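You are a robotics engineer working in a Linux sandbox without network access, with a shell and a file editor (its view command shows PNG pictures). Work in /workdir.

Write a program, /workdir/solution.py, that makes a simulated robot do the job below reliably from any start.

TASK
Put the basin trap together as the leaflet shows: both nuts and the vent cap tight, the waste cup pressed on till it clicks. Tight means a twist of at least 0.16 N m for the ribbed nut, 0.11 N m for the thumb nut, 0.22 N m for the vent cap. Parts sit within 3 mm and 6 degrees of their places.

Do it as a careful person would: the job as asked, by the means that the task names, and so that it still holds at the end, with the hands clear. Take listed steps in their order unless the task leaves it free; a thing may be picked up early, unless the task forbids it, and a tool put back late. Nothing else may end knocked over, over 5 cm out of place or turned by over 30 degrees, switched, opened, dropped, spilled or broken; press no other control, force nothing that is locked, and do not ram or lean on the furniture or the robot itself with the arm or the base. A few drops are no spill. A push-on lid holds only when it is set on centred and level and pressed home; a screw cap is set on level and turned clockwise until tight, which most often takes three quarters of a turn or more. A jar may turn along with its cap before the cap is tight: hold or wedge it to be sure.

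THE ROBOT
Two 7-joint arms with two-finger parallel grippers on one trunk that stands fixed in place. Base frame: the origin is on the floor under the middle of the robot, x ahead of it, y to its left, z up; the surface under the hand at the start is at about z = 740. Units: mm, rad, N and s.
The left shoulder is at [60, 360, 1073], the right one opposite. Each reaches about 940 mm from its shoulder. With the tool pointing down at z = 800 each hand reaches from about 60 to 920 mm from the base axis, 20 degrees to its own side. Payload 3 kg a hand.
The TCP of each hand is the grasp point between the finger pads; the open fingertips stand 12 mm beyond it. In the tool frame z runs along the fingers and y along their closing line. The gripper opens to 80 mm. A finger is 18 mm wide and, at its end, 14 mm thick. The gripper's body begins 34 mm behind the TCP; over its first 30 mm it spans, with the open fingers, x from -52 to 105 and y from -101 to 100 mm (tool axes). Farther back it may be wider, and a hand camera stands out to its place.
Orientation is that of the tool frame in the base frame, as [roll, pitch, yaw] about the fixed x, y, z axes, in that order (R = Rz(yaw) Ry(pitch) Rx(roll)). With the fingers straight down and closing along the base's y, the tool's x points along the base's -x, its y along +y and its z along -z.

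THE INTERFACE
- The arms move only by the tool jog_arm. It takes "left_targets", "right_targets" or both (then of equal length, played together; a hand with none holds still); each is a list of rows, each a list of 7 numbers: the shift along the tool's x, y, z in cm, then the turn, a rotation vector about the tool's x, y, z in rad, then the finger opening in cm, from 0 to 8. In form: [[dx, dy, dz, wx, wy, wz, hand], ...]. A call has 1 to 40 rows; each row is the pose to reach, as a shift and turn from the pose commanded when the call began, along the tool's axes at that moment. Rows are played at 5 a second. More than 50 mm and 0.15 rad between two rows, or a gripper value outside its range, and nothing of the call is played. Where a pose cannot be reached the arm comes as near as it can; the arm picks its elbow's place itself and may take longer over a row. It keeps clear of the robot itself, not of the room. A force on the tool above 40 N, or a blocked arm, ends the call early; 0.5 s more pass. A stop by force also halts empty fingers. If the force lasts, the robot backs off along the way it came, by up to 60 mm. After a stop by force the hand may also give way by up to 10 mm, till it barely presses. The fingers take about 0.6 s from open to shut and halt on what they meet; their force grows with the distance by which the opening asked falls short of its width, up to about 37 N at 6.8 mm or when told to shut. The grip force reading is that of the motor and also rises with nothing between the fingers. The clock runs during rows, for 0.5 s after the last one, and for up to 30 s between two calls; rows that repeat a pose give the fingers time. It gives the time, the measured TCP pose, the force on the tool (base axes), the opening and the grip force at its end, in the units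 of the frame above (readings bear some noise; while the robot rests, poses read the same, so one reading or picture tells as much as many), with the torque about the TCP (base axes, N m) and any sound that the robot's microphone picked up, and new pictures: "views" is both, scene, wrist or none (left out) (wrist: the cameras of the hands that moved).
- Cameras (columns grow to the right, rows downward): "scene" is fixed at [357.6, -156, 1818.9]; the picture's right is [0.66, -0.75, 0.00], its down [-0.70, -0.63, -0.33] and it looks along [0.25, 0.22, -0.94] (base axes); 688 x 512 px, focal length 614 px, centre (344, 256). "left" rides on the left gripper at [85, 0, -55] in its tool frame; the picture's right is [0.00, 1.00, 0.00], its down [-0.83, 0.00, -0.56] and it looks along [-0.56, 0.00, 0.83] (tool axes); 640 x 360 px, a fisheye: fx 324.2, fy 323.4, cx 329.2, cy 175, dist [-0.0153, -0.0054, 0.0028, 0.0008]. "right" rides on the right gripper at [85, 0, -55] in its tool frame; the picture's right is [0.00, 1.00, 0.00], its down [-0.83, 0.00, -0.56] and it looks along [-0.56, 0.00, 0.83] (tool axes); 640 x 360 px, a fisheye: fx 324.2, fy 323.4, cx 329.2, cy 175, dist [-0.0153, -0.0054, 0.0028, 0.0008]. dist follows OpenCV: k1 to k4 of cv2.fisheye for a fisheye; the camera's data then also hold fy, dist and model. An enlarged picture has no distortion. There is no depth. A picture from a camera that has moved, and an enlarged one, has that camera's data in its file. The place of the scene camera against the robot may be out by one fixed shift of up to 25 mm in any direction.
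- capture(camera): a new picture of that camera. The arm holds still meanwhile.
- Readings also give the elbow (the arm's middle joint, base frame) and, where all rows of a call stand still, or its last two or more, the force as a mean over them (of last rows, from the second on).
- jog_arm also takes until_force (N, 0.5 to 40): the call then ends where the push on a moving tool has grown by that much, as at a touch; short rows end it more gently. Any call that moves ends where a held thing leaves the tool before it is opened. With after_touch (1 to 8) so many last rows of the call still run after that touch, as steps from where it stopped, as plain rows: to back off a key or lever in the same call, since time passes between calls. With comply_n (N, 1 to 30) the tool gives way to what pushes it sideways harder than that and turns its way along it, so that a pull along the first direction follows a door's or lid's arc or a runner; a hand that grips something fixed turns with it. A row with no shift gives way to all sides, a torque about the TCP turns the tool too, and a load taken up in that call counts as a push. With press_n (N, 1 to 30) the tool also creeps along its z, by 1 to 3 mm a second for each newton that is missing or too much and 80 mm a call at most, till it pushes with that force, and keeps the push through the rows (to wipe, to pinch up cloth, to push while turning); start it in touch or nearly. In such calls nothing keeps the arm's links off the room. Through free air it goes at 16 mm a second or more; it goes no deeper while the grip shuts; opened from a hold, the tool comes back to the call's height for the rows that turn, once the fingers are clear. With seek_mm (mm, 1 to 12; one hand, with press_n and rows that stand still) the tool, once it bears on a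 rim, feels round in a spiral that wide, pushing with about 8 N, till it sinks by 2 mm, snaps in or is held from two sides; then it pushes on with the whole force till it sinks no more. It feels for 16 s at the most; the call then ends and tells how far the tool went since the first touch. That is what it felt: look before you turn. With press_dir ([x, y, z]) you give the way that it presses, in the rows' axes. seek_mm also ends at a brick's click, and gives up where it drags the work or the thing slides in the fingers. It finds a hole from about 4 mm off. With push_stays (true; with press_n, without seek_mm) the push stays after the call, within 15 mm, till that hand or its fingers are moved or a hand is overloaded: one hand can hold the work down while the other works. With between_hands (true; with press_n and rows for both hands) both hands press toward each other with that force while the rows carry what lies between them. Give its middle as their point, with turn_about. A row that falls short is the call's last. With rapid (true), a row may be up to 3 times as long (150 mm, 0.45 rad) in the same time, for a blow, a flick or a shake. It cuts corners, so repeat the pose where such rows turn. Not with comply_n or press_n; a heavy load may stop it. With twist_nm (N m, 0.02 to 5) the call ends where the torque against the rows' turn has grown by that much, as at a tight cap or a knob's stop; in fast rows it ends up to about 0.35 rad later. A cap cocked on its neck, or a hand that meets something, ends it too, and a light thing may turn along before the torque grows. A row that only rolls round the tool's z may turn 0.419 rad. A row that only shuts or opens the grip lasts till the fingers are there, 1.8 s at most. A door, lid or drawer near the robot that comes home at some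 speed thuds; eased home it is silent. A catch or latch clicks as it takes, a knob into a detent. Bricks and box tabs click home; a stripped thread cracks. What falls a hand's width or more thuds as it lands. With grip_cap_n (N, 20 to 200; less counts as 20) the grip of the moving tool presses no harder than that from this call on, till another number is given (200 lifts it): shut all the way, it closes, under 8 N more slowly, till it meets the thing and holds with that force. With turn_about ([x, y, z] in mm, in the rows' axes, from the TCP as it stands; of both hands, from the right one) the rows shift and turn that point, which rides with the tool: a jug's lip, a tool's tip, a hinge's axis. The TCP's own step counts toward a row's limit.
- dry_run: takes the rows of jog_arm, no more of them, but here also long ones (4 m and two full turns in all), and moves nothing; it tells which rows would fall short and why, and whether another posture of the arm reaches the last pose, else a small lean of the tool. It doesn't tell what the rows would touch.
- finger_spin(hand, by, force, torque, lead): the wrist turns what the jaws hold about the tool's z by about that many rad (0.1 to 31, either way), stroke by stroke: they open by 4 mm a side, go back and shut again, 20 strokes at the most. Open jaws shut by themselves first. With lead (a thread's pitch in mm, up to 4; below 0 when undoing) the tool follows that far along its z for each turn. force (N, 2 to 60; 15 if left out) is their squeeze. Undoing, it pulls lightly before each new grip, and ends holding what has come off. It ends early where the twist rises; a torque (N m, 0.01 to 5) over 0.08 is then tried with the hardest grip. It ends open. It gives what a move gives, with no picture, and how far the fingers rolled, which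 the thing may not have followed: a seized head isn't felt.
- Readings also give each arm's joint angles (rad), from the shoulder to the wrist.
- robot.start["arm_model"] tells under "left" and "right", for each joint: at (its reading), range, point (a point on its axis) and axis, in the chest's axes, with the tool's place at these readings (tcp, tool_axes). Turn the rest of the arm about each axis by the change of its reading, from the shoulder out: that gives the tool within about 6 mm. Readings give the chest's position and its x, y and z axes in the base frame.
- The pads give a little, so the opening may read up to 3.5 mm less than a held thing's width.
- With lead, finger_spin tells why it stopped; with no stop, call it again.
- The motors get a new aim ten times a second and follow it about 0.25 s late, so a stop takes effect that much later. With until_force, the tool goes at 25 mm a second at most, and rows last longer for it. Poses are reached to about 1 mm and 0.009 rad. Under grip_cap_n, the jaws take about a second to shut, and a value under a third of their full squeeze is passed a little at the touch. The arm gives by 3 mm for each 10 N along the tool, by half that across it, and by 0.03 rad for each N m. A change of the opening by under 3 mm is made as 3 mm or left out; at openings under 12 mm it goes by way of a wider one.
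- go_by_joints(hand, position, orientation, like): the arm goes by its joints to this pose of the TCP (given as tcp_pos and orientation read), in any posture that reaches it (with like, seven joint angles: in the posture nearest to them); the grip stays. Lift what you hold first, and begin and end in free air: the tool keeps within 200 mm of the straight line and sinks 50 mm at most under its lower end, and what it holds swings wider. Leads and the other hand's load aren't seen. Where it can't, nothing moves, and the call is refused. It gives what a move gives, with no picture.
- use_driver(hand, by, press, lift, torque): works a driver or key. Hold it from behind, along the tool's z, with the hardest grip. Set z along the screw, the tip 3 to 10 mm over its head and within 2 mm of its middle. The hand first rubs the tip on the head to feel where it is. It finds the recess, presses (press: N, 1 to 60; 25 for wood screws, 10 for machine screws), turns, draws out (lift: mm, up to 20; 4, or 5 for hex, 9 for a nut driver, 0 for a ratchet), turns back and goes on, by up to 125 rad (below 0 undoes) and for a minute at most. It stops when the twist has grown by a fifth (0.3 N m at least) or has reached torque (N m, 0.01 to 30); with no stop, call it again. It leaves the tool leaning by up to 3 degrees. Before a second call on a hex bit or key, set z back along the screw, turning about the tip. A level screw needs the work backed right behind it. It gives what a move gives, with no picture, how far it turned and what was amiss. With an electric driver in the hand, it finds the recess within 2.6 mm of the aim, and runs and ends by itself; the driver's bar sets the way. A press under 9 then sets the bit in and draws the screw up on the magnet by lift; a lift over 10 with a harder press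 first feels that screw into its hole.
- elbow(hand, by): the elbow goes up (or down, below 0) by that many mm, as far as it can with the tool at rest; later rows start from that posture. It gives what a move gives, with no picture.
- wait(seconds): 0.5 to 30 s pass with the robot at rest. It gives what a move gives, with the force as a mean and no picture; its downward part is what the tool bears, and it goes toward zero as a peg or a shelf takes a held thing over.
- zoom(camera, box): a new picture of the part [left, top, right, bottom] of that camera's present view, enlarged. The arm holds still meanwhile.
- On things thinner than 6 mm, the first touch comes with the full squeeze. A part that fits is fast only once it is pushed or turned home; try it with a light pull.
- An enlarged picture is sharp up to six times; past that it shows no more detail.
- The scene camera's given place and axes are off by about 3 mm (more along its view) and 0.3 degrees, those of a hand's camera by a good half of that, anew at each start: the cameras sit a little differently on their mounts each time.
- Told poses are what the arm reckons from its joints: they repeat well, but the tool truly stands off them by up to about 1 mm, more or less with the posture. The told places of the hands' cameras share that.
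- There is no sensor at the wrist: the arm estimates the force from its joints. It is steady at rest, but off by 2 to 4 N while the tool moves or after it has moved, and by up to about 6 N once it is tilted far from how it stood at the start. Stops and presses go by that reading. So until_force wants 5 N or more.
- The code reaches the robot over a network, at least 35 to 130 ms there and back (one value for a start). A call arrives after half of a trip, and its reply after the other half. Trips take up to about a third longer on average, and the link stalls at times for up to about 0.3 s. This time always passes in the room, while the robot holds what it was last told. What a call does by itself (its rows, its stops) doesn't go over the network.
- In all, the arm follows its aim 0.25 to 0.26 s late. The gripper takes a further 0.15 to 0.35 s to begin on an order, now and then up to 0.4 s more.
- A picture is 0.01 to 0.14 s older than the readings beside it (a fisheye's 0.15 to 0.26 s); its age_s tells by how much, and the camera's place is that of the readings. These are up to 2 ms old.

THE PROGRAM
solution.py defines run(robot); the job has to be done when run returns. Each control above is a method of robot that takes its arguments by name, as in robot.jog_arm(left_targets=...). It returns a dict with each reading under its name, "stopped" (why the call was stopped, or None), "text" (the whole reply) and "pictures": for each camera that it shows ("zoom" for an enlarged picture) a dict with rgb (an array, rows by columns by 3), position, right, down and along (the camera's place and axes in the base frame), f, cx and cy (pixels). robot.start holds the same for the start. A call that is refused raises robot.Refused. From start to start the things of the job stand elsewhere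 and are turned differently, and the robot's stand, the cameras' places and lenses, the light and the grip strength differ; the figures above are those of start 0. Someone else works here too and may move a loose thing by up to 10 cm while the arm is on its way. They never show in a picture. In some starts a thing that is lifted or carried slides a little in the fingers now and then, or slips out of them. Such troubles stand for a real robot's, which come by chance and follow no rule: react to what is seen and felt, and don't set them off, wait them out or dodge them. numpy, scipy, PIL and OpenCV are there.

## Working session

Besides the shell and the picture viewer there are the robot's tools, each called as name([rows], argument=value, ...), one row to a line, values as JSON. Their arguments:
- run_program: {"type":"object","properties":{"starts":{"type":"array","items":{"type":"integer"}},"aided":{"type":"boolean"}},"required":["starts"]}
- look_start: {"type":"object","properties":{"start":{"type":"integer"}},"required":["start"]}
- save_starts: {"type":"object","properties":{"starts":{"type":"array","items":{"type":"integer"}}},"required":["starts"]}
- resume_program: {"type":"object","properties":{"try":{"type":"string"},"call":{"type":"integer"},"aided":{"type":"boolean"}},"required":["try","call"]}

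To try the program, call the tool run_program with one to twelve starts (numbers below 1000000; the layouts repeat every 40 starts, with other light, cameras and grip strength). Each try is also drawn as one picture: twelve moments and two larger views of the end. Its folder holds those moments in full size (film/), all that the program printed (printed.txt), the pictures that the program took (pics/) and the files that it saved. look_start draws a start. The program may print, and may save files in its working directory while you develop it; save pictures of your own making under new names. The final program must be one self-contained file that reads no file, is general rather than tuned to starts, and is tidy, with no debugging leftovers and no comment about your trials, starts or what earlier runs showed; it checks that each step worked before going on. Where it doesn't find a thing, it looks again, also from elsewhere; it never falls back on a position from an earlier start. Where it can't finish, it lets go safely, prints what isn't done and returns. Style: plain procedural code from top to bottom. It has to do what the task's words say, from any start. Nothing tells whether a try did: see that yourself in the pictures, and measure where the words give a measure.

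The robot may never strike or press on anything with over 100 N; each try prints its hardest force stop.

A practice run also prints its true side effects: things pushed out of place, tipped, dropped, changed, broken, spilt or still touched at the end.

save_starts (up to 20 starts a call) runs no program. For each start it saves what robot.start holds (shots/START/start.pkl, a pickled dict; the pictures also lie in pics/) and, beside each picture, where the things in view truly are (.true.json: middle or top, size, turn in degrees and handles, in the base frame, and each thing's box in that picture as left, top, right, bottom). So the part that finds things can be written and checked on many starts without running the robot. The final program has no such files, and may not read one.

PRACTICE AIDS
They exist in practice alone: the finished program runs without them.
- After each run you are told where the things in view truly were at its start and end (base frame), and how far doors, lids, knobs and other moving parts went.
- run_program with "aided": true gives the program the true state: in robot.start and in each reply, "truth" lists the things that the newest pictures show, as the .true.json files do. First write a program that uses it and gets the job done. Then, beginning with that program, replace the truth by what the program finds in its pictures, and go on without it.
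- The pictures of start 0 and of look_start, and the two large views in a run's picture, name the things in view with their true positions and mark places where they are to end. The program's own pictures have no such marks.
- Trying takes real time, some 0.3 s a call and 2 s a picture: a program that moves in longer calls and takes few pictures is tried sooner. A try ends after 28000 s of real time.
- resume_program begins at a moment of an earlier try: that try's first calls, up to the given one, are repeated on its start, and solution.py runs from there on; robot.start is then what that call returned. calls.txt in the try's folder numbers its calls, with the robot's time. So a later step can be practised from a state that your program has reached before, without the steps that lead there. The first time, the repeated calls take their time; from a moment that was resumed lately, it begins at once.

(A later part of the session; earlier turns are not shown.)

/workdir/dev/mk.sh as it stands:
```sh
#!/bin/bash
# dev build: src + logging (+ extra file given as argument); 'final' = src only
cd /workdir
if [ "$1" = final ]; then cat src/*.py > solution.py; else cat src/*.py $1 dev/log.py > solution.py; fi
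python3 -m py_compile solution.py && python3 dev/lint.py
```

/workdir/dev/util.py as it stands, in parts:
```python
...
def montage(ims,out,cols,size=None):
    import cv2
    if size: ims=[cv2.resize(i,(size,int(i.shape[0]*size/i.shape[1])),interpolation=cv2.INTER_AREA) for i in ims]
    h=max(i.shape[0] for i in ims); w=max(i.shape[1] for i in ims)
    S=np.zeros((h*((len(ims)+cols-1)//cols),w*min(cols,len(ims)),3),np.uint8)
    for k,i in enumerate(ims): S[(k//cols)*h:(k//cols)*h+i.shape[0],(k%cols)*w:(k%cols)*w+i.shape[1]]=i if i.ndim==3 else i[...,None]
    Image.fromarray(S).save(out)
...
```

View /workdir/runs/076_start738/film.png

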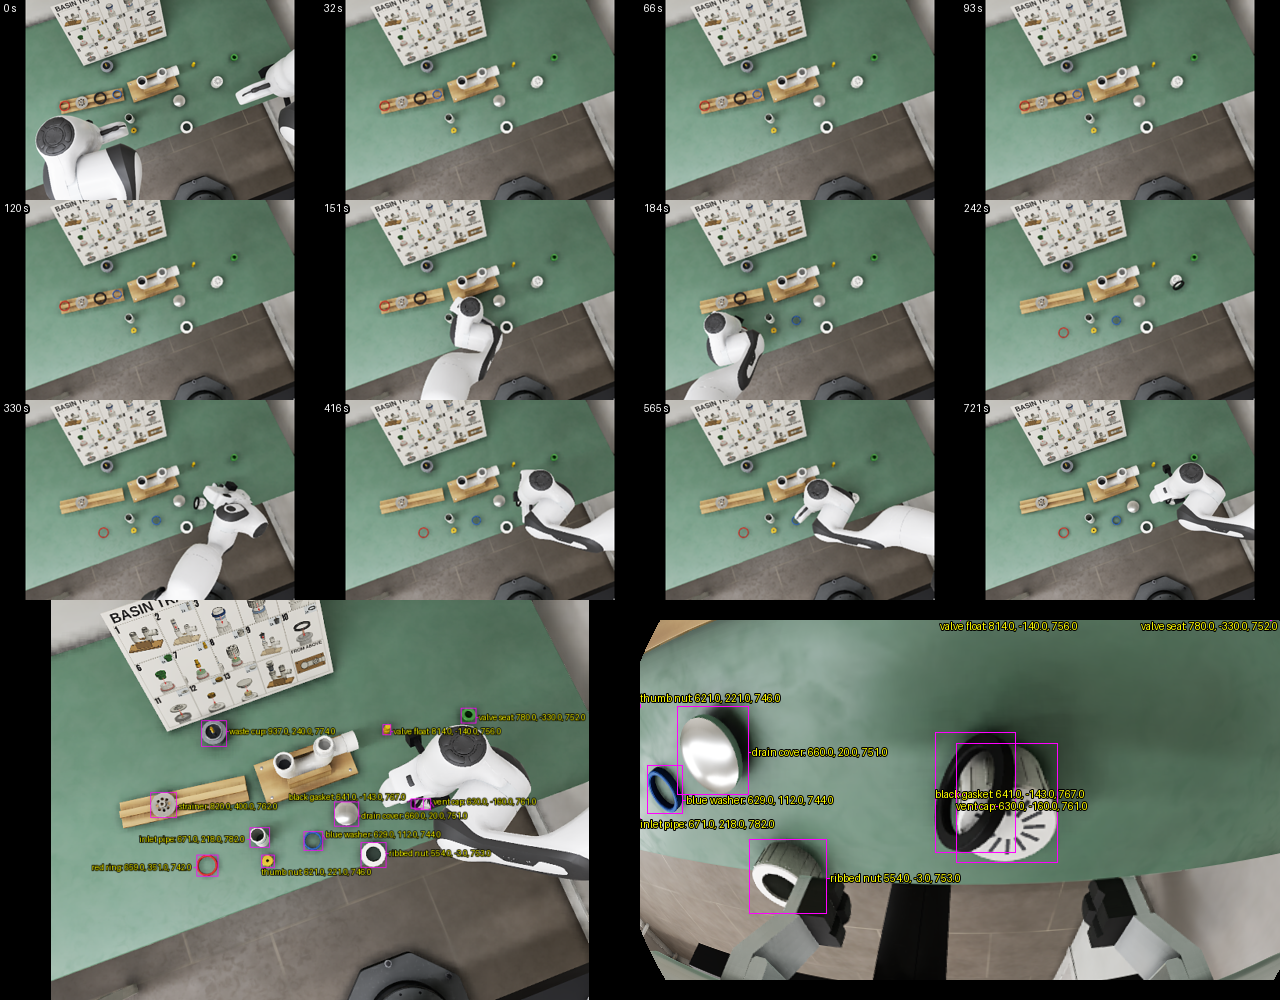

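```bash
cd /workdir; cp -r src data/src_v11; dev/mk.sh final; cp solution.py data/final_v11.py; dev/mk.sh; cat dev/dig.py
```

```text
unused: []
longest line 124
unused: []
longest line 124
"""digest of a try's log: python3 dev/dig.py runs/NNN_startM ..."""
import sys,re,glob,os
for d in sys.argv[1:]:
    d=glob.glob('/workdir/runs/%s*'%d) if not os.path.isdir(d) else [d]
    for d in sorted(d):
        print('#####',d); cur=''; checks=0
        for l in open(d+'/log.txt'):
            l=l.rstrip(); show=False
            if '== mount' in l: checks=0
            if 'FIT' in l:
                sh=float(re.search(r'share ([\d.]+)',l)[1]); col=re.search(r'col ([\d.]+)',l)
                dt=[float(x) for x in re.search(r'd\(tool\) \[(.*?)\]',l)[1].split()]
                if 'check_load' in l: checks+=1
                show=sh<0.78 or (col and float(col[1])<0.55) or checks>1 and 'check_load' in l or 'examine' in l or ('calibrate' not in l and 'necks' not in l and max(map(abs,dt))>2.5)
            elif any(k in l for k in('TROUBLE','REFUSED','bring','search','END','Traceback','Error','leant','heard','False','push_leaf','out of reach','fell short')) : show='take<bring' not in l and 'put_down<' not in l or 'leant' in l or 'heard' in l
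            elif 'finger_spin' in l: show="'by': 3," not in l or 'stopped' in l
            elif 'stopped' in l: show=True
            elif 'press_down' in l and 'until' in l: show=True
            else:
                m=re.search(r' F \[(.*?)\]',l)
                show=bool(m) and max(abs(float(x)) for x in m[1].split())>8
            if show: print(l[:230].replace('the twist at the wrist rose to the torque asked for','TWIST'))
        print(open(d+'/printed.txt').read()[-700:] if os.path.exists(d+'/printed.txt') else '')
```

run_program(starts=[740,741,742,743,744,745,746,747,748,749,760,761], aided=true)

```text
start 740: the program ran to its end; ended at 1048 s after 334 calls; force stops 0; side effects: none; picture: runs/077_start740/film.png
truly, at the start (base frame, mm): inlet pipe middle [602.0, 58.0, 782.0], turned 36.0 degrees; blue washer middle [787.0, 182.0, 761.0], turned -93.0 degrees; red ring middle [799.0, 421.0, 759.0], turned -93.0 degrees; valve seat middle [588.0, -212.0, 752.0], turned 22.0 degrees; valve float middle [544.0, -391.0, 756.0], turned -34.0 degrees; black gasket middle [791.0, 259.0, 760.0], turned -93.0 degrees; strainer middle [795.0, 344.0, 762.0], turned -93.0 degrees; drain cover middle [741.0, -307.0, 751.0], turned 49.0 degrees; ribbed nut middle [531.0, 38.0, 753.0], turned -19.0 degrees; vent cap middle [582.0, -81.0, 761.0], turned -71.0 degrees; waste cup middle [612.0, 279.0, 774.0], turned -29.0 degrees; thumb nut middle [720.0, -227.0, 746.0], turned 153.0 degrees; ribbed board middle [793.0, 299.0, 748.0], turned -93.0 degrees
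truly, at the end (base frame, mm): inlet pipe middle [740.0, 16.0, 877.0], turned -37.0 degrees; blue washer middle [740.0, 16.0, 869.0], turned -170.0 degrees; red ring middle [740.0, -74.0, 870.0], turned -157.0 degrees; valve seat middle [739.0, -75.0, 883.0], turned 28.0 degrees; black gasket middle [740.0, 17.0, 943.0], turned -107.0 degrees; strainer middle [739.0, 16.0, 952.0], turned -119.0 degrees; drain cover middle [740.0, 15.0, 969.0], turned 73.0 degrees; ribbed nut middle [740.0, 15.0, 864.0], turned -11.0 degrees; vent cap middle [740.0, -75.0, 893.0], turned -78.0 degrees; waste cup middle [740.0, 16.0, 934.0], turned -47.0 degrees; thumb nut middle [740.0, 16.0, 963.0], turned 175.0 degrees
The trap is put together.

start 741: the program ran to its end; ended at 1143 s after 377 calls; force stops 0; side effects: none; picture: runs/077_start741/film.png
truly, at the start (base frame, mm): inlet pipe middle [535.0, -135.0, 782.0], turned -79.0 degrees; blue washer middle [762.0, 32.0, 761.0], turned -86.0 degrees; red ring middle [747.0, 272.0, 759.0], turned -86.0 degrees; valve seat middle [697.0, -255.0, 752.0], turned -53.0 degrees; valve float middle [586.0, -307.0, 756.0], turned -43.0 degrees; black gasket middle [757.0, 110.0, 760.0], turned -86.0 degrees; strainer middle [752.0, 195.0, 762.0], turned -86.0 degrees; drain cover middle [438.0, -453.0, 751.0], turned -141.0 degrees; ribbed nut middle [523.0, 298.0, 753.0], turned -14.0 degrees; vent cap middle [514.0, -229.0, 761.0], turned -41.0 degrees; waste cup middle [579.0, 44.0, 774.0], turned 169.0 degrees; thumb nut middle [437.0, -173.0, 746.0], turned -166.0 degrees; ribbed board middle [754.0, 150.0, 748.0], turned -86.0 degrees
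truly, at the end (base frame, mm): inlet pipe middle [640.0, -85.0, 877.0], turned -135.0 degrees; red ring middle [640.0, -175.0, 870.0], turned -74.0 degrees; black gasket middle [641.0, -86.0, 943.0], turned -103.0 degrees; strainer middle [641.0, -85.0, 951.0], turned -106.0 degrees; drain cover middle [639.0, -86.0, 969.0], turned -102.0 degrees; ribbed nut middle [640.0, -85.0, 864.0], turned -41.0 degrees; vent cap middle [640.0, -175.0, 896.0], turned 65.0 degrees; waste cup middle [640.0, -85.0, 934.0], turned 164.0 degrees; thumb nut middle [640.0, -85.0, 963.0], turned -174.0 degrees
Trouble: the drain cover slipped out of the fingers.
The trap is put together.

start 742: the program ran to its end; ended at 1132 s after 354 calls; force stops 0; side effects: none; picture: runs/077_start742/film.png
truly, at the start (base frame, mm): inlet pipe middle [593.0, 44.0, 782.0], turned 128.0 degrees; blue washer middle [879.0, 157.0, 761.0], turned -63.0 degrees; red ring middle [771.0, 372.0, 759.0], turned -63.0 degrees; valve seat middle [645.0, 157.0, 752.0], turned 150.0 degrees; valve float middle [463.0, -74.0, 756.0], turned 45.0 degrees; black gasket middle [843.0, 227.0, 760.0], turned -63.0 degrees; strainer middle [805.0, 303.0, 762.0], turned -63.0 degrees; drain cover middle [565.0, -83.0, 751.0], turned -60.0 degrees; ribbed nut middle [517.0, 369.0, 753.0], turned 62.0 degrees; vent cap middle [616.0, -437.0, 761.0], turned 100.0 degrees; waste cup middle [641.0, 292.0, 774.0], turned 136.0 degrees; thumb nut middle [517.0, -237.0, 746.0], turned 7.0 degrees
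truly, at the end (base frame, mm): inlet pipe middle [690.0, 15.0, 877.0], turned -173.0 degrees; blue washer middle [690.0, 15.0, 869.0], turned -52.0 degrees; red ring middle [690.0, -75.0, 870.0], turned -53.0 degrees; valve seat middle [690.0, -75.0, 883.0], turned 134.0 degrees; valve float middle [690.0, -76.0, 891.0], turned 34.0 degrees; black gasket middle [690.0, 16.0, 943.0], turned 169.0 degrees; strainer middle [690.0, 14.0, 951.0], turned -89.0 degrees; drain cover middle [690.0, 15.0, 969.0], turned -18.0 degrees; ribbed nut middle [690.0, 15.0, 864.0], turned 35.0 degrees; vent cap middle [690.0, -75.0, 893.0], turned -40.0 degrees; waste cup middle [690.0, 15.0, 934.0], turned 115.0 degrees; thumb nut middle [690.0, 15.0, 963.0], turned 2.0 degrees
Trouble: the black gasket is not where it should be.
The trap is put together.

start 743: the program ran to its end; ended at 1069 s after 337 calls; force stops 0; side effects: none; picture: runs/077_start743/film.png
truly, at the start (base frame, mm): inlet pipe middle [576.0, -58.0, 782.0], turned -3.0 degrees; blue washer middle [833.0, 71.0, 761.0], turned -78.0 degrees; red ring middle [784.0, 306.0, 759.0], turned -78.0 degrees; valve seat middle [609.0, -537.0, 752.0], turned -6.0 degrees; valve float middle [471.0, -264.0, 756.0], turned 127.0 degrees; black gasket middle [817.0, 147.0, 760.0], turned -78.0 degrees; strainer middle [799.0, 231.0, 762.0], turned -78.0 degrees; drain cover middle [500.0, -190.0, 751.0], turned 172.0 degrees; ribbed nut middle [624.0, 256.0, 753.0], turned -104.0 degrees; vent cap middle [577.0, -211.0, 761.0], turned -170.0 degrees; waste cup middle [638.0, 154.0, 774.0], turned 60.0 degrees; thumb nut middle [671.0, 64.0, 746.0], turned -77.0 degrees; ribbed board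 middle [809.0, 187.0, 748.0], turned -78.0 degrees
truly, at the end (base frame, mm): inlet pipe middle [690.0, -35.0, 877.0], turned -41.0 degrees; blue washer middle [690.0, -35.0, 869.0], turned -155.0 degrees; red ring middle [690.0, -125.0, 870.0], turned -85.0 degrees; valve float middle [690.0, -125.0, 891.0], turned 134.0 degrees; black gasket middle [691.0, -36.0, 943.0], turned -132.0 degrees; strainer middle [690.0, -36.0, 951.0], turned -101.0 degrees; drain cover middle [690.0, -36.0, 969.0], turned 179.0 degrees; ribbed nut middle [690.0, -35.0, 864.0], turned -124.0 degrees; vent cap middle [690.0, -125.0, 894.0], turned -139.0 degrees; waste cup middle [690.0, -35.0, 934.0], turned 49.0 degrees; thumb nut middle [690.0, -35.0, 963.0], turned -97.0 degrees
The trap is put together.

start 744: the program ran to its end; ended at 1324 s after 420 calls; force stops 0; side effects: none; picture: runs/077_start744/film.png
truly, at the start (base frame, mm): inlet pipe middle [536.0, 319.0, 782.0], turned -24.0 degrees; blue washer middle [705.0, 294.0, 761.0], turned -98.0 degrees; red ring middle [737.0, 531.0, 759.0], turned -98.0 degrees; valve seat middle [510.0, 13.0, 752.0], turned -85.0 degrees; valve float middle [464.0, -67.0, 756.0], turned -133.0 degrees; black gasket middle [715.0, 371.0, 760.0], turned -98.0 degrees; strainer middle [726.0, 455.0, 762.0], turned -98.0 degrees; drain cover middle [511.0, -274.0, 751.0], turned 72.0 degrees; ribbed nut middle [447.0, 24.0, 753.0], turned -103.0 degrees; vent cap middle [717.0, -319.0, 761.0], turned -55.0 degrees; waste cup middle [503.0, 180.0, 774.0], turned -109.0 degrees; thumb nut middle [596.0, -219.0, 746.0], turned 36.0 degrees; leaflet middle [866.0, -38.0, 873.0], turned -99.0 degrees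; ribbed board middle [720.0, 411.0, 748.0], turned -98.0 degrees
truly, at the end (base frame, mm): inlet pipe middle [640.0, 115.0, 877.0], turned 144.0 degrees; blue washer middle [640.0, 115.0, 869.0], turned -121.0 degrees; red ring middle [641.0, 26.0, 870.0], turned -145.0 degrees; valve seat middle [640.0, 26.0, 883.0], turned -45.0 degrees; valve float middle [640.0, 26.0, 891.0], turned -114.0 degrees; black gasket middle [640.0, 115.0, 943.0], turned -122.0 degrees; strainer middle [640.0, 115.0, 952.0], turned -133.0 degrees; drain cover middle [639.0, 114.0, 969.0], turned 100.0 degrees; ribbed nut middle [640.0, 115.0, 864.0], turned -110.0 degrees; vent cap middle [640.0, 25.0, 894.0], turned -24.0 degrees; waste cup middle [640.0, 115.0, 934.0], turned -110.0 degrees; thumb nut middle [640.0, 115.0, 963.0], turned 71.0 degrees
Trouble: the inlet pipe slipped out of the fingers.
Trouble: the inlet pipe slipped out of the fingers.
The trap is put together.

start 745: the program ran to its end; ended at 1050 s after 333 calls; force stops 0; side effects: none; picture: runs/077_start745/film.png
truly, at the start (base frame, mm): inlet pipe middle [532.0, 75.0, 782.0], turned 80.0 degrees; blue washer middle [675.0, 241.0, 761.0], turned -98.0 degrees; red ring middle [707.0, 479.0, 759.0], turned -98.0 degrees; valve seat middle [606.0, -178.0, 752.0], turned 42.0 degrees; valve float middle [585.0, 57.0, 756.0], turned 9.0 degrees; black gasket middle [685.0, 318.0, 760.0], turned -98.0 degrees; strainer middle [697.0, 402.0, 762.0], turned -98.0 degrees; drain cover middle [521.0, 141.0, 751.0], turned 93.0 degrees; ribbed nut middle [584.0, 217.0, 753.0], turned -177.0 degrees; vent cap middle [685.0, -154.0, 761.0], turned 117.0 degrees; waste cup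 middle [589.0, 512.0, 774.0], turned -97.0 degrees; thumb nut middle [632.0, -75.0, 746.0], turned 81.0 degrees; ribbed board middle [691.0, 358.0, 748.0], turned -98.0 degrees
truly, at the end (base frame, mm): inlet pipe middle [690.0, 116.0, 877.0], turned 151.0 degrees; blue washer middle [690.0, 115.0, 869.0], turned -120.0 degrees; red ring middle [690.0, 25.0, 870.0], turned -137.0 degrees; valve seat middle [690.0, 26.0, 883.0], turned 56.0 degrees; valve float middle [690.0, 26.0, 891.0], turned -44.0 degrees; black gasket middle [691.0, 116.0, 943.0], turned -117.0 degrees; strainer middle [691.0, 115.0, 951.0], turned -124.0 degrees; drain cover middle [690.0, 117.0, 969.0], turned 97.0 degrees; ribbed nut middle [690.0, 115.0, 864.0], turned 180.0 degrees; vent cap middle [690.0, 25.0, 893.0], turned 128.0 degrees; waste cup middle [690.0, 116.0, 934.0], turned -136.0 degrees; thumb nut middle [690.0, 116.0, 963.0], turned 65.0 degrees
The trap is put together.

start 746: the program ran to its end; ended at 1171 s after 390 calls; force stops 0; side effects: none; picture: runs/077_start746/film.png
truly, at the start (base frame, mm): inlet pipe middle [467.0, 90.0, 782.0], turned 91.0 degrees; blue washer middle [608.0, 80.0, 761.0], turned -90.0 degrees; red ring middle [609.0, 320.0, 759.0], turned -90.0 degrees; valve seat middle [690.0, -87.0, 752.0], turned 27.0 degrees; valve float middle [451.0, -4.0, 756.0], turned -12.0 degrees; black gasket middle [609.0, 158.0, 760.0], turned -90.0 degrees; strainer middle [609.0, 243.0, 762.0], turned -90.0 degrees; drain cover middle [682.0, -355.0, 751.0], turned -1.0 degrees; ribbed nut middle [450.0, 348.0, 753.0], turned 171.0 degrees; vent cap middle [420.0, -364.0, 761.0], turned 104.0 degrees; waste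 cup middle [715.0, 176.0, 774.0], turned -99.0 degrees; thumb nut middle [520.0, -237.0, 746.0], turned -59.0 degrees; ribbed board middle [609.0, 198.0, 748.0], turned -90.0 degrees
truly, at the end (base frame, mm): inlet pipe middle [591.0, -35.0, 877.0], turned -116.0 degrees; blue washer middle [590.0, -35.0, 869.0], turned -117.0 degrees; red ring middle [591.0, -125.0, 870.0], turned -127.0 degrees; valve seat middle [590.0, -124.0, 883.0], turned -72.0 degrees; valve float middle [590.0, -124.0, 891.0], turned -29.0 degrees; black gasket middle [591.0, -35.0, 943.0], turned -106.0 degrees; strainer middle [590.0, -35.0, 952.0], turned -114.0 degrees; drain cover middle [591.0, -36.0, 969.0], turned 31.0 degrees; ribbed nut middle [590.0, -35.0, 864.0], turned 138.0 degrees; vent cap middle [590.0, -125.0, 893.0], turned 136.0 degrees; waste cup middle [591.0, -35.0, 934.0], turned -118.0 degrees; thumb nut middle [591.0, -35.0, 963.0], turned -19.0 degrees
Trouble: the blue washer is not where it should be.
Trouble: the vent cap is not where it should be.
The trap is put together.

start 747: the program ran to its end; ended at 1179 s after 372 calls; force stops 0; side effects: none; picture: runs/077_start747/film.png
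truly, at the start (base frame, mm): inlet pipe middle [811.0, 193.0, 782.0], turned -23.0 degrees; blue washer middle [646.0, 166.0, 761.0], turned -92.0 degrees; red ring middle [654.0, 405.0, 759.0], turned -92.0 degrees; valve seat middle [582.0, -204.0, 752.0], turned -51.0 degrees; valve float middle [640.0, -451.0, 756.0], turned 126.0 degrees; black gasket middle [649.0, 244.0, 760.0], turned -92.0 degrees; strainer middle [652.0, 328.0, 762.0], turned -92.0 degrees; drain cover middle [515.0, -334.0, 751.0], turned 156.0 degrees; ribbed nut middle [550.0, 108.0, 753.0], turned 130.0 degrees; vent cap middle [744.0, -352.0, 761.0], turned -79.0 degrees; waste cup middle [550.0, 218.0, 774.0], turned 164.0 degrees; thumb nut middle [686.0, -251.0, 746.0], turned -171.0 degrees; ribbed board middle [650.0, 284.0, 748.0], turned -92.0 degrees
truly, at the end (base frame, mm): inlet pipe middle [640.0, 15.0, 877.0], turned -141.0 degrees; blue washer middle [640.0, 15.0, 869.0], turned -115.0 degrees; red ring middle [640.0, -75.0, 870.0], turned -136.0 degrees; valve seat middle [641.0, -75.0, 883.0], turned -66.0 degrees; valve float middle [641.0, -75.0, 891.0], turned 145.0 degrees; black gasket middle [640.0, 14.0, 943.0], turned -119.0 degrees; strainer middle [640.0, 14.0, 951.0], turned -121.0 degrees; drain cover middle [610.0, -160.0, 751.0], turned 150.0 degrees; ribbed nut middle [640.0, 15.0, 864.0], turned 130.0 degrees; vent cap middle [640.0, -75.0, 893.0], turned -54.0 degrees; waste cup middle [640.0, 15.0, 934.0], turned 149.0 degrees; thumb nut middle [640.0, 15.0, 963.0], turned 167.0 degrees
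Trouble: the drain cover slipped out of the fingers.
Trouble: no hand gets at the drain cover.
Trouble: no hand gets at the drain cover.
Trouble: no hand gets at the drain cover.
Trouble: no hand gets at the drain cover.
Trouble: no hand gets at the drain cover.
Trouble: no hand gets at the drain cover.
Trouble: no hand gets at the drain cover.
Not mounted: drain cover

start 748: the program ran to its end; ended at 1231 s after 402 calls; force stops 0; side effects: none; picture: runs/077_start748/film.png
truly, at the start (base frame, mm): inlet pipe middle [480.0, 120.0, 782.0], turned 115.0 degrees; blue washer middle [649.0, 295.0, 761.0], turned -80.0 degrees; red ring middle [607.0, 531.0, 759.0], turned -80.0 degrees; valve seat middle [724.0, -193.0, 752.0], turned 55.0 degrees; valve float middle [428.0, -346.0, 756.0], turned -159.0 degrees; black gasket middle [636.0, 372.0, 760.0], turned -80.0 degrees; strainer middle [621.0, 455.0, 762.0], turned -80.0 degrees; drain cover middle [521.0, -240.0, 751.0], turned -166.0 degrees; ribbed nut middle [789.0, 572.0, 753.0], turned -134.0 degrees; vent cap middle [511.0, 25.0, 761.0], turned -27.0 degrees; waste cup middle [758.0, 267.0, 774.0], turned 175.0 degrees; thumb nut middle [581.0, -87.0, 746.0], turned -134.0 degrees; ribbed board middle [629.0, 411.0, 748.0], turned -80.0 degrees; leaflet middle [946.0, -50.0, 873.0], turned -101.0 degrees
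truly, at the end (base frame, mm): inlet pipe middle [640.0, 115.0, 877.0], turned -134.0 degrees; red ring middle [641.0, 25.0, 870.0], turned -127.0 degrees; black gasket middle [641.0, 114.0, 943.0], turned -104.0 degrees; strainer middle [640.0, 114.0, 951.0], turned -112.0 degrees; drain cover middle [641.0, 114.0, 969.0], turned -141.0 degrees; ribbed nut middle [640.0, 115.0, 864.0], turned -174.0 degrees; vent cap middle [640.0, 25.0, 893.0], turned -64.0 degrees; waste cup middle [640.0, 115.0, 934.0], turned 161.0 degrees; thumb nut middle [640.0, 115.0, 963.0], turned -164.0 degrees
Trouble: the valve float slipped out of the fingers.
The trap is put together.

start 749: the program ran to its end; ended at 1365 s after 462 calls; force stops 0; side effects: none; picture: runs/077_start749/film.png
truly, at the start (base frame, mm): inlet pipe middle [698.0, -136.0, 782.0], turned 13.0 degrees; blue washer middle [686.0, 82.0, 761.0], turned -87.0 degrees; red ring middle [673.0, 322.0, 759.0], turned -87.0 degrees; valve seat middle [498.0, -302.0, 752.0], turned -95.0 degrees; valve float middle [423.0, -295.0, 756.0], turned 55.0 degrees; black gasket middle [682.0, 160.0, 760.0], turned -87.0 degrees; strainer middle [677.0, 245.0, 762.0], turned -87.0 degrees; drain cover middle [677.0, -217.0, 751.0], turned 76.0 degrees; ribbed nut middle [495.0, 310.0, 753.0], turned 1.0 degrees; vent cap middle [638.0, -434.0, 761.0], turned -60.0 degrees; waste cup middle [593.0, 405.0, 774.0], turned 106.0 degrees; thumb nut middle [575.0, -246.0, 746.0], turned 14.0 degrees; ribbed board middle [680.0, 200.0, 748.0], turned -87.0 degrees
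truly, at the end (base frame, mm): inlet pipe middle [590.0, -35.0, 877.0], turned -56.0 degrees; blue washer middle [590.0, -35.0, 869.0], turned -90.0 degrees; red ring middle [590.0, -124.0, 870.0], turned -132.0 degrees; valve seat middle [590.0, -125.0, 883.0], turned -78.0 degrees; valve float middle [591.0, -125.0, 891.0], turned 69.0 degrees; black gasket middle [590.0, -34.0, 943.0], turned -111.0 degrees; strainer middle [589.0, -34.0, 951.0], turned -114.0 degrees; drain cover middle [590.0, -35.0, 969.0], turned 32.0 degrees; ribbed nut middle [590.0, -35.0, 864.0], turned -32.0 degrees; vent cap middle [590.0, -125.0, 894.0], turned 28.0 degrees; waste cup middle [590.0, -35.0, 934.0], turned 61.0 degrees
Trouble: the thumb nut slipped out of the fingers.
Trouble: the inlet pipe slipped out of the fingers.
Trouble: the vent cap slipped out of the fingers.
Trouble: the vent cap slipped out of the fingers.
Trouble: the vent cap slipped out of the fingers.
The trap is put together.

start 760: the program ran to its end; ended at 1063 s after 342 calls; force stops 0; side effects: none; picture: runs/077_start760/film.png
truly, at the start (base frame, mm): inlet pipe middle [583.0, 31.0, 782.0], turned -175.0 degrees; blue washer middle [606.0, 263.0, 761.0], turned -116.0 degrees; red ring middle [710.0, 480.0, 759.0], turned -116.0 degrees; valve seat middle [567.0, -47.0, 752.0], turned -84.0 degrees; valve float middle [631.0, 144.0, 756.0], turned -103.0 degrees; black gasket middle [640.0, 334.0, 760.0], turned -116.0 degrees; strainer middle [677.0, 411.0, 762.0], turned -116.0 degrees; drain cover middle [554.0, -300.0, 751.0], turned 44.0 degrees; ribbed nut middle [510.0, 86.0, 753.0], turned -22.0 degrees; vent cap middle [493.0, -217.0, 761.0],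 turned -15.0 degrees; waste cup middle [807.0, 482.0, 774.0], turned 58.0 degrees; thumb nut middle [780.0, 20.0, 746.0], turned 127.0 degrees; ribbed board middle [657.0, 370.0, 748.0], turned -116.0 degrees
truly, at the end (base frame, mm): inlet pipe middle [690.0, 115.0, 877.0], turned 79.0 degrees; blue washer middle [690.0, 115.0, 869.0], turned -130.0 degrees; red ring middle [690.0, 25.0, 870.0], turned -148.0 degrees; valve float middle [689.0, 26.0, 891.0], turned -77.0 degrees; black gasket middle [691.0, 115.0, 943.0], turned -119.0 degrees; strainer middle [690.0, 114.0, 951.0], turned -140.0 degrees; drain cover middle [690.0, 114.0, 969.0], turned 73.0 degrees; ribbed nut middle [690.0, 115.0, 864.0], turned -10.0 degrees; vent cap middle [690.0, 25.0, 894.0], turned 9.0 degrees; waste cup middle [690.0, 115.0, 934.0], turned 33.0 degrees; thumb nut middle [690.0, 115.0, 963.0], turned -162.0 degrees
The trap is put together.

start 761: the program ran to its end; ended at 1030 s after 327 calls; force stops 0; side effects: none; picture: runs/077_start761/film.png
truly, at the start (base frame, mm): inlet pipe middle [417.0, 343.0, 782.0], turned 98.0 degrees; blue washer middle [631.0, 79.0, 761.0], turned -91.0 degrees; red ring middle [635.0, 319.0, 759.0], turned -91.0 degrees; valve seat middle [688.0, -69.0, 752.0], turned 99.0 degrees; valve float middle [497.0, -141.0, 756.0], turned 135.0 degrees; black gasket middle [632.0, 157.0, 760.0], turned -91.0 degrees; strainer middle [634.0, 242.0, 762.0], turned -91.0 degrees; drain cover middle [624.0, -471.0, 751.0], turned 79.0 degrees; ribbed nut middle [740.0, 192.0, 753.0], turned 164.0 degrees; vent cap middle [426.0, -263.0, 761.0], turned -51.0 degrees; waste cup middle [526.0, 279.0, 774.0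], turned 92.0 degrees; thumb nut middle [472.0, -74.0, 746.0], turned 115.0 degrees; ribbed board middle [633.0, 197.0, 748.0], turned -91.0 degrees; leaflet middle [877.0, -193.0, 873.0], turned -81.0 degrees
truly, at the end (base frame, mm): inlet pipe middle [590.0, -35.0, 877.0], turned -179.0 degrees; blue washer middle [590.0, -35.0, 869.0], turned -115.0 degrees; red ring middle [590.0, -125.0, 870.0], turned -129.0 degrees; valve seat middle [590.0, -125.0, 883.0], turned 12.0 degrees; valve float middle [590.0, -126.0, 891.0], turned -172.0 degrees; black gasket middle [590.0, -36.0, 943.0], turned -117.0 degrees; strainer middle [590.0, -36.0, 951.0], turned -122.0 degrees; drain cover middle [589.0, -35.0, 969.0], turned 122.0 degrees; ribbed nut middle [590.0, -35.0, 864.0], turned 147.0 degrees; vent cap middle [590.0, -125.0, 893.0], turned -41.0 degrees; waste cup middle [590.0, -35.0, 934.0], turned 59.0 degrees; thumb nut middle [590.0, -35.0, 963.0], turned 137.0 degrees
The trap is put together.
```

```bash
cd /workdir; awk '/== mount cap/,/== mount cup/' runs/077_start741/log.txt | cut -c1-260; echo; awk '/== mount cap/,/== mount cup/' runs/077_start740/log.txt | cut -c1-260
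```

```text
[192 t504] == mount cap
[194 t508]   FIT 41 aim_at cap [ 515.45 -228.9   739.67] d(tool) [ 3.1 -1.   0.3] tilt [0.  0.1] up 0 share 0.99 sup 46 col 0.90  true [514.0, -229.0, 761.0] tilt 0
[195 t510] take<mount  r [ 513.8 -228.6  798.6] w 60.8 F [-2.9  0.1  1.6]  
[196 t512] take<mount  r [ 513.7 -229.1  773.8] w 60.8 F [-2.6 -0.9  0.8] {'until_force': 8} 
[197 t514] take<mount  r [ 513.7 -229.   773.8] w 45.7 F [-2.7 -0.8  0.9]  
[198 t516] take<mount  r [ 513.4 -230.2  799.8] w 45.7 F [-1.3 -0.8  0.1]  
[201 t520]   FIT 42 check_load cap [ 640.62 -172.71  947.09] d(tool) [-0.8  0.2  0.9] tilt [0.2 0.3] up 1 share 0.99 sup 30 col 0.93  true [639.0, -173.0, 969.0] tilt 1
[202 t520]   FIT 43 set_on seat [ 640.67 -175.37  872.39] d(tool) [ 1.5  0.1 -1.7] tilt [ 0.1 -0.4] up 0 share 0.91 sup 46 col 0.71  true [640.0, -175.0, 883.0] tilt 0
[203 t523] set_on<mount  r [ 637.9 -175.6  945.4] w 45.7 F [-2.2 -0.6  1.3]  
[204 t525] set_on<mount  r [ 638.2 -175.2  917.8] w 45.0 F [-1.3 -0.6  0.6] {'until_force': 6} ['TOUCH']
[205 t534] spin<set_on finger_spin r [ 637.8 -175.6  916.6] w 68.0 F [-1.5 -0.8  1.9] {'by': 3, 'torque': 0.36, 'lead': 3} ['fingers rolled: 3.002', 'strokes: 2']
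[206 t538] unwind<spin  r [ 637.7 -175.4  916.3] w 68.0 F [-2.5 -0.7  1.2]  
[207 t539] unwind<spin  r [ 637.9 -175.8  916.4] w 68.0 F [-1.5  0.4 -0.7]  
[208 t542] let_go<set_on  r [ 637.1 -175.6  916.6] w 79.9 F [-1.5 -0.5  1. ]  
[209 t543] let_go<set_on  r [ 638.  -176.   951.4] w 79.9 F [-2.9 -0.7  0.3]  
[211 t547] screw_tight<finish  r [ 638.8 -175.9  925.8] w 59.9 F [-2.3  0.3  1.4] {'until_force': 6} 
[212 t549] screw_tight<finish  r [ 639.2 -175.9  916.5] w 59.9 F [-2.  -0.4  1.3] {'until_force': 5} 
[213 t551] screw_tight<finish  r [ 639.3 -176.   916.4] w 45.2 F [-3.4 -0.1 -0.4]  
[214 t612] spin<screw_tight finger_spin r [ 639.8 -174.5  908.8] w 68.0 F [-3.3  0.2  0.1] {'by': 20, 'torque': 0.36, 'lead': 3} ['fingers rolled: 15.708', 'strokes: 6']
[215 t617] unwind<spin  r [ 639.4 -174.2  908.5] w 68.0 F [-2.  -0.3  0.4]  
[216 t618] unwind<spin  r [ 639.9 -174.4  909.3] w 68.0 F [-3.2 -1.   0.3]  
[217 t637] spin<screw_tight finger_spin r [ 639.8 -174.7  908. ] w 69.5 F [-2.2 -1.1  1.9] {'by': 20, 'torque': 0.36, 'lead': 3} ['fingers rolled: 1.239', 'strokes: 3', 'stopped: the twist at the wrist rose to the torque asked for']
[218 t638] screw_tight<finish  r [ 639.8 -174.8  908. ] w 69.5 F [-2.2 -1.1  1.8]  
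[219 t640] screw_tight<finish  r [ 639.1 -175.4  945.8] w 69.5 F [-1.5  1.4 -0.1]  
[219 t640] == in_place cap
[222 t646]   FIT 44 in_place cap [ 641.03 -174.75  874.88] d(tool) [-0.9 -0.1 -1.9] tilt [ 0.3 -0.1] up 0 share 0.99 sup 31 col 0.92  true [640.0, -175.0, 896.0] tilt 0
[222 t646]   FIT 45 in_place cap [ 641.09 -174.62  874.81] d(tool) [-1.  -0.1 -1.8] tilt [ 0.4 -0.1] up 0 share 0.99 sup 31 col 0.92  true [640.0, -175.0, 896.0] tilt 0
[222 t646]   -> True
[222 t646] == mount cup

[192 t494] == mount cap
[194 t499]   FIT 41 aim_at cap [581.53 -80.79 739.46] d(tool) [2.1 0.9 0.5] tilt [-0.1  0. ] up 0 share 0.99 sup 47 col 0.94  true [582.0, -81.0, 761.0] tilt 0
[195 t500] take<mount  r [581.1 -81.5 799.3] w 59.8 F [-0.8 -0.6  1.1]  
[196 t503] take<mount  r [581.7 -82.3 774.7] w 59.8 F [-0.5  0.2  1.1] {'until_force': 8} 
[197 t505] take<mount  r [581.5 -82.  774.6] w 45.1 F [-1.7 -1.5  1.4]  
[198 t506] take<mount  r [581.7 -82.  799.5] w 45.1 F [-1.3 -1.2  0.2]  
[201 t511]   FIT 42 check_load cap [740.3  -72.26 946.66] d(tool) [-1.4  0.   1. ] tilt [0.1 0.1] up 0 share 0.99 sup 31 col 0.95  true [740.0, -73.0, 968.0] tilt 0
[202 t511]   FIT 43 set_on seat [739.06 -74.74 872.5 ] d(tool) [ 1.8  0.1 -1.8] tilt [-0.1 -0.1] up 0 share 0.88 sup 42 col 0.67  true [739.0, -75.0, 883.0] tilt 0
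[203 t514] set_on<mount  r [738.3 -76.8 946.6] w 45.1 F [-2.1  0.6 -0.2]  
[204 t516] set_on<mount  r [739.4 -76.3 917.4] w 45.1 F [-0.4  2.1  3.6] {'until_force': 6} ['TOUCH']
[205 t534] spin<set_on finger_spin r [740.1 -74.7 916.1] w 68.2 F [-0.7 -0.3  0.7] {'by': 3, 'torque': 0.36, 'lead': 3} ['fingers rolled: 3.002', 'strokes: 3']
[206 t536] let_go<set_on  r [740.1 -74.7 916. ] w 80.1 F [-0.5 -0.2  0.6]  
[207 t538] let_go<set_on  r [740.1 -74.7 951.2] w 80.1 F [ 0.   0.  -2.2]  
[209 t542] screw_tight<finish  r [738.8 -75.9 926.2] w 59.8 F [-1.2 -0.5  1.7] {'until_force': 6} 
[210 t545] screw_tight<finish  r [738.9 -75.3 916.8] w 59.8 F [-0.7 -1.4  0.8] {'until_force': 5} 
[211 t547] screw_tight<finish  r [739.6 -75.7 917. ] w 44.4 F [2.4 0.5 1.5]  
[212 t622] spin<screw_tight finger_spin r [740.2 -74.8 909. ] w 67.9 F [-1.2  0.2 -0.1] {'by': 20, 'torque': 0.36, 'lead': 3} ['fingers rolled: 15.865', 'strokes: 8', 'stopped: the twist at the wrist rose to the torque asked for']
[213 t624] screw_tight<finish  r [740.2 -74.8 909. ] w 67.9 F [-1.2  0.  -0.2]  
[214 t625] screw_tight<finish  r [739.  -76.  945.2] w 67.9 F [-0.8 -1.3  0.1]  
[214 t625] == in_place cap
[217 t629]   FIT 44 in_place cap [739.55 -74.55 872.79] d(tool) [ 0.4 -0.1  0.2] tilt [ 0.3 -0. ] up 0 share 0.99 sup 34 col 0.93  true [740.0, -75.0, 893.0] tilt 0
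[217 t629]   FIT 45 in_place cap [739.53 -74.55 872.79] d(tool) [ 0.4 -0.   0.2] tilt [ 0.3 -0.1] up 0 share 0.99 sup 34 col 0.93  true [740.0, -75.0, 893.0] tilt 0
[217 t629]   -> True
[217 t629] == mount cup
```

```bash
cd /workdir; awk '/== mount cover/,0' runs/077_start747/log.txt | grep -v "FIT.*examine" | cut -c1-220 | head -70; ls runs/077_start747/state_*
```

```text
[298 t973] == mount cover
[302 t986]   FIT 67 aim_at cover [ 514.28 -333.3   738.39] d(tool) [2.1 0.4 1.6] tilt [ 0.5 -0. ] up 0 share 0.97 sup 42 col 0.88  true [515.0, -334.0, 751.0] tilt 0
[303 t987] take<mount  r [ 514.6 -336.2  778.2] w 67.7 F [-0.3 -1.2  1.4]  
[304 t989] take<mount  r [ 514.3 -335.   757.6] w 67.7 F [0.5 0.1 1.7] {'until_force': 8} 
[305 t991] take<mount  r [ 514.5 -335.4  757.7] w 52.2 F [-0.3  0.2  1.6]  
[306 t993] take<mount  r [ 514.6 -334.8  782.4] w 52.2 F [-0.2  0.8 -0.5]  
[307 t995] travel<set_on  r [ 570.3 -183.2  898.2] w 5.9 F [-1.6 -1.1  0.5]  ['heard: thud', 'stopped in row 8 (right hand): the held thing left the tool; the commanded pose is now the measured one']
[307 t995] !! TROUBLE in mount the drain cover slipped out of the fingers
[307 t995] == mount cover
[307 t995] == search cover
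[314 t1006]   -> cover[609, -160, 740]0.73
[316 t1013]   -> (array([ 609.21, -159.03,  740.84]), array([-0.01, -0.05,  1.  ]))
[316 t1013] == bring cover
[316 t1013]   -> False
[316 t1013] !! TROUBLE in mount no hand gets at the drain cover
[316 t1013] == mount cover
[316 t1013] == search cover
[323 t1032]   -> cover[610, -160, 740]0.73
[325 t1039]   -> (array([ 609.23, -159.21,  740.83]), array([-0.01, -0.05,  1.  ]))
[325 t1039] == bring cover
[325 t1039]   -> False
[325 t1039] !! TROUBLE in mount no hand gets at the drain cover
[325 t1039] == mount cover
[325 t1039] == search cover
[332 t1058]   -> cover[610, -160, 740]0.73
[334 t1065]   -> (array([ 609.57, -158.89,  740.84]), array([-0.01, -0.05,  1.  ]))
[334 t1065] == bring cover
[334 t1065]   -> False
[334 t1065] !! TROUBLE in mount no hand gets at the drain cover
[334 t1065] == mount cover
[334 t1065] == search cover
[341 t1083]   -> cover[610, -160, 740]0.73
[343 t1089]   -> (array([ 609.23, -159.23,  740.85]), array([-0.01, -0.05,  1.  ]))
[343 t1089] == bring cover
[343 t1089]   -> False
[343 t1089] !! TROUBLE in mount no hand gets at the drain cover
[343 t1089] == mount cover
[343 t1089] == search cover
[350 t1108]   -> cover[610, -160, 740]0.73
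[352 t1115]   -> (array([ 609.05, -159.07,  740.85]), array([-0.01, -0.05,  1.  ]))
[352 t1115] == bring cover
[352 t1115]   -> False
[352 t1115] !! TROUBLE in mount no hand gets at the drain cover
[352 t1115] == mount cover
[352 t1115] == search cover
[359 t1133]   -> cover[610, -160, 740]0.73
[361 t1140]   -> (array([ 609.33, -159.14,  740.84]), array([-0.01, -0.05,  1.  ]))
[361 t1140] == bring cover
[361 t1140]   -> False
[361 t1140] !! TROUBLE in mount no hand gets at the drain cover
[361 t1140] == mount cover
[361 t1140] == search cover
[368 t1158]   -> cover[610, -160, 740]0.72
[370 t1165]   -> (array([ 609.28, -159.  ,  740.85]), array([-0.01, -0.05,  1.  ]))
[370 t1165] == bring cover
[370 t1165]   -> False
[370 t1165] !! TROUBLE in mount no hand gets at the drain cover
[371 t1174] park<persist  r [ 611.  -158.3  895.5] w 79.6 F [ 0.7  0.  -0.6]  
[372 t1179] park<persist  r [ 352.3 -430.8 1123.1] w 79.6 F [ 0.7 -0.7  0.4]  
[372 t1179] END mounted 11 real 1230 s cpu 137 s
runs/077_start747/state_116.pkl
runs/077_start747/state_138.pkl
runs/077_start747/state_162.pkl
runs/077_start747/state_178.pkl
runs/077_start747/state_202.pkl
runs/077_start747/state_225.pkl
runs/077_start747/state_242.pkl
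runs/077_start747/state_259.pkl
runs/077_start747/state_275.pkl
runs/077_start747/state_298.pkl
runs/077_start747/state_307.pkl
runs/077_start747/state_316.pkl
runs/077_start747/state_325.pkl
runs/077_start747/state_334.pkl
runs/077_start747/state_343.pkl
runs/077_start747/state_352.pkl
runs/077_start747/state_361.pkl
runs/077_start747/state_370.pkl
runs/077_start747/state_51.pkl
runs/077_start747/state_69.pkl
runs/077_start747/state_90.pkl
```

```bash
cd /workdir; for p in cap nut thumb cup pipe washer ring seat float gasket strainer cover; do echo -n "$p: "; for f in runs/*/log.txt; do grep -h "in_place $p " $f | grep true | tail -1 | sed -E 's/.*true \[[^,]*, [^,]*, ([0-9.]*)\].*/\1/'; done | sort | uniq -c | tr '\n' ';' | tr -s ' '; echo; done; grep -l -E "in_place cap .*true \[[^,]*, [^,]*, 89[5-9]" runs/*/log.txt
```

```text
cap:  77 893.0; 36 894.0; 1 896.0;
nut:  125 864.0;
thumb:  105 963.0;
cup:  154 934.0;
pipe:  199 877.0;
washer:  1 761.0; 141 869.0; 2 908.0; 1 915.0; 3 917.0;
ring:  118 870.0; 2 881.0;
seat:  115 883.0;
float:  115 891.0;
gasket:  150 943.0; 2 945.0; 1 946.0;
strainer:  107 952.0;
cover:  103 969.0;
runs/077_start741/log.txt
```

```bash
cd /workdir; python3 - <<'E'
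import sys; sys.path.insert(0,'dev')
import util,cv2,numpy as np
ims=[cv2.imread(f)[...,::-1] for f in ('runs/077_start741/fit_044_cap.jpg','runs/077_start740/fit_044_cap.jpg','runs/077_start741/fit_043_seat.jpg','runs/077_start740/fit_043_seat.jpg')]
util.montage(ims,'/tmp/m.png',2,560)
E
ls runs/077_start741/film runs/077_start741/pics | head -40; sed -n '/^205 /p;/^214 /p;/^217 /p' runs/077_start741/calls.txt | cut -c1-300
```

```text
runs/077_start741/film:
00_0s.png
01_25s.png
02_72s.png
03_98s.png
04_131s.png
05_203s.png
06_253s.png
07_439s.png
08_549s.png
09_717s.png
10_1057s.png
11_1143s.png

runs/077_start741/pics:
000_left.json
000_left.png
000_right.json
000_right.png
000_scene.json
000_scene.png
006_left.json
006_left.png
009_left.json
009_left.png
013_right.json
013_right.png
016_right.json
016_right.png
020_left.json
020_left.png
023_left.json
023_left.png
027_right.json
027_right.png
030_right.json
030_right.png
035_zoom.json
035_zoom.png
039_zoom.json
205 533.5 s finger_spin
214 612.3 s finger_spin
217 637.1 s finger_spin
```

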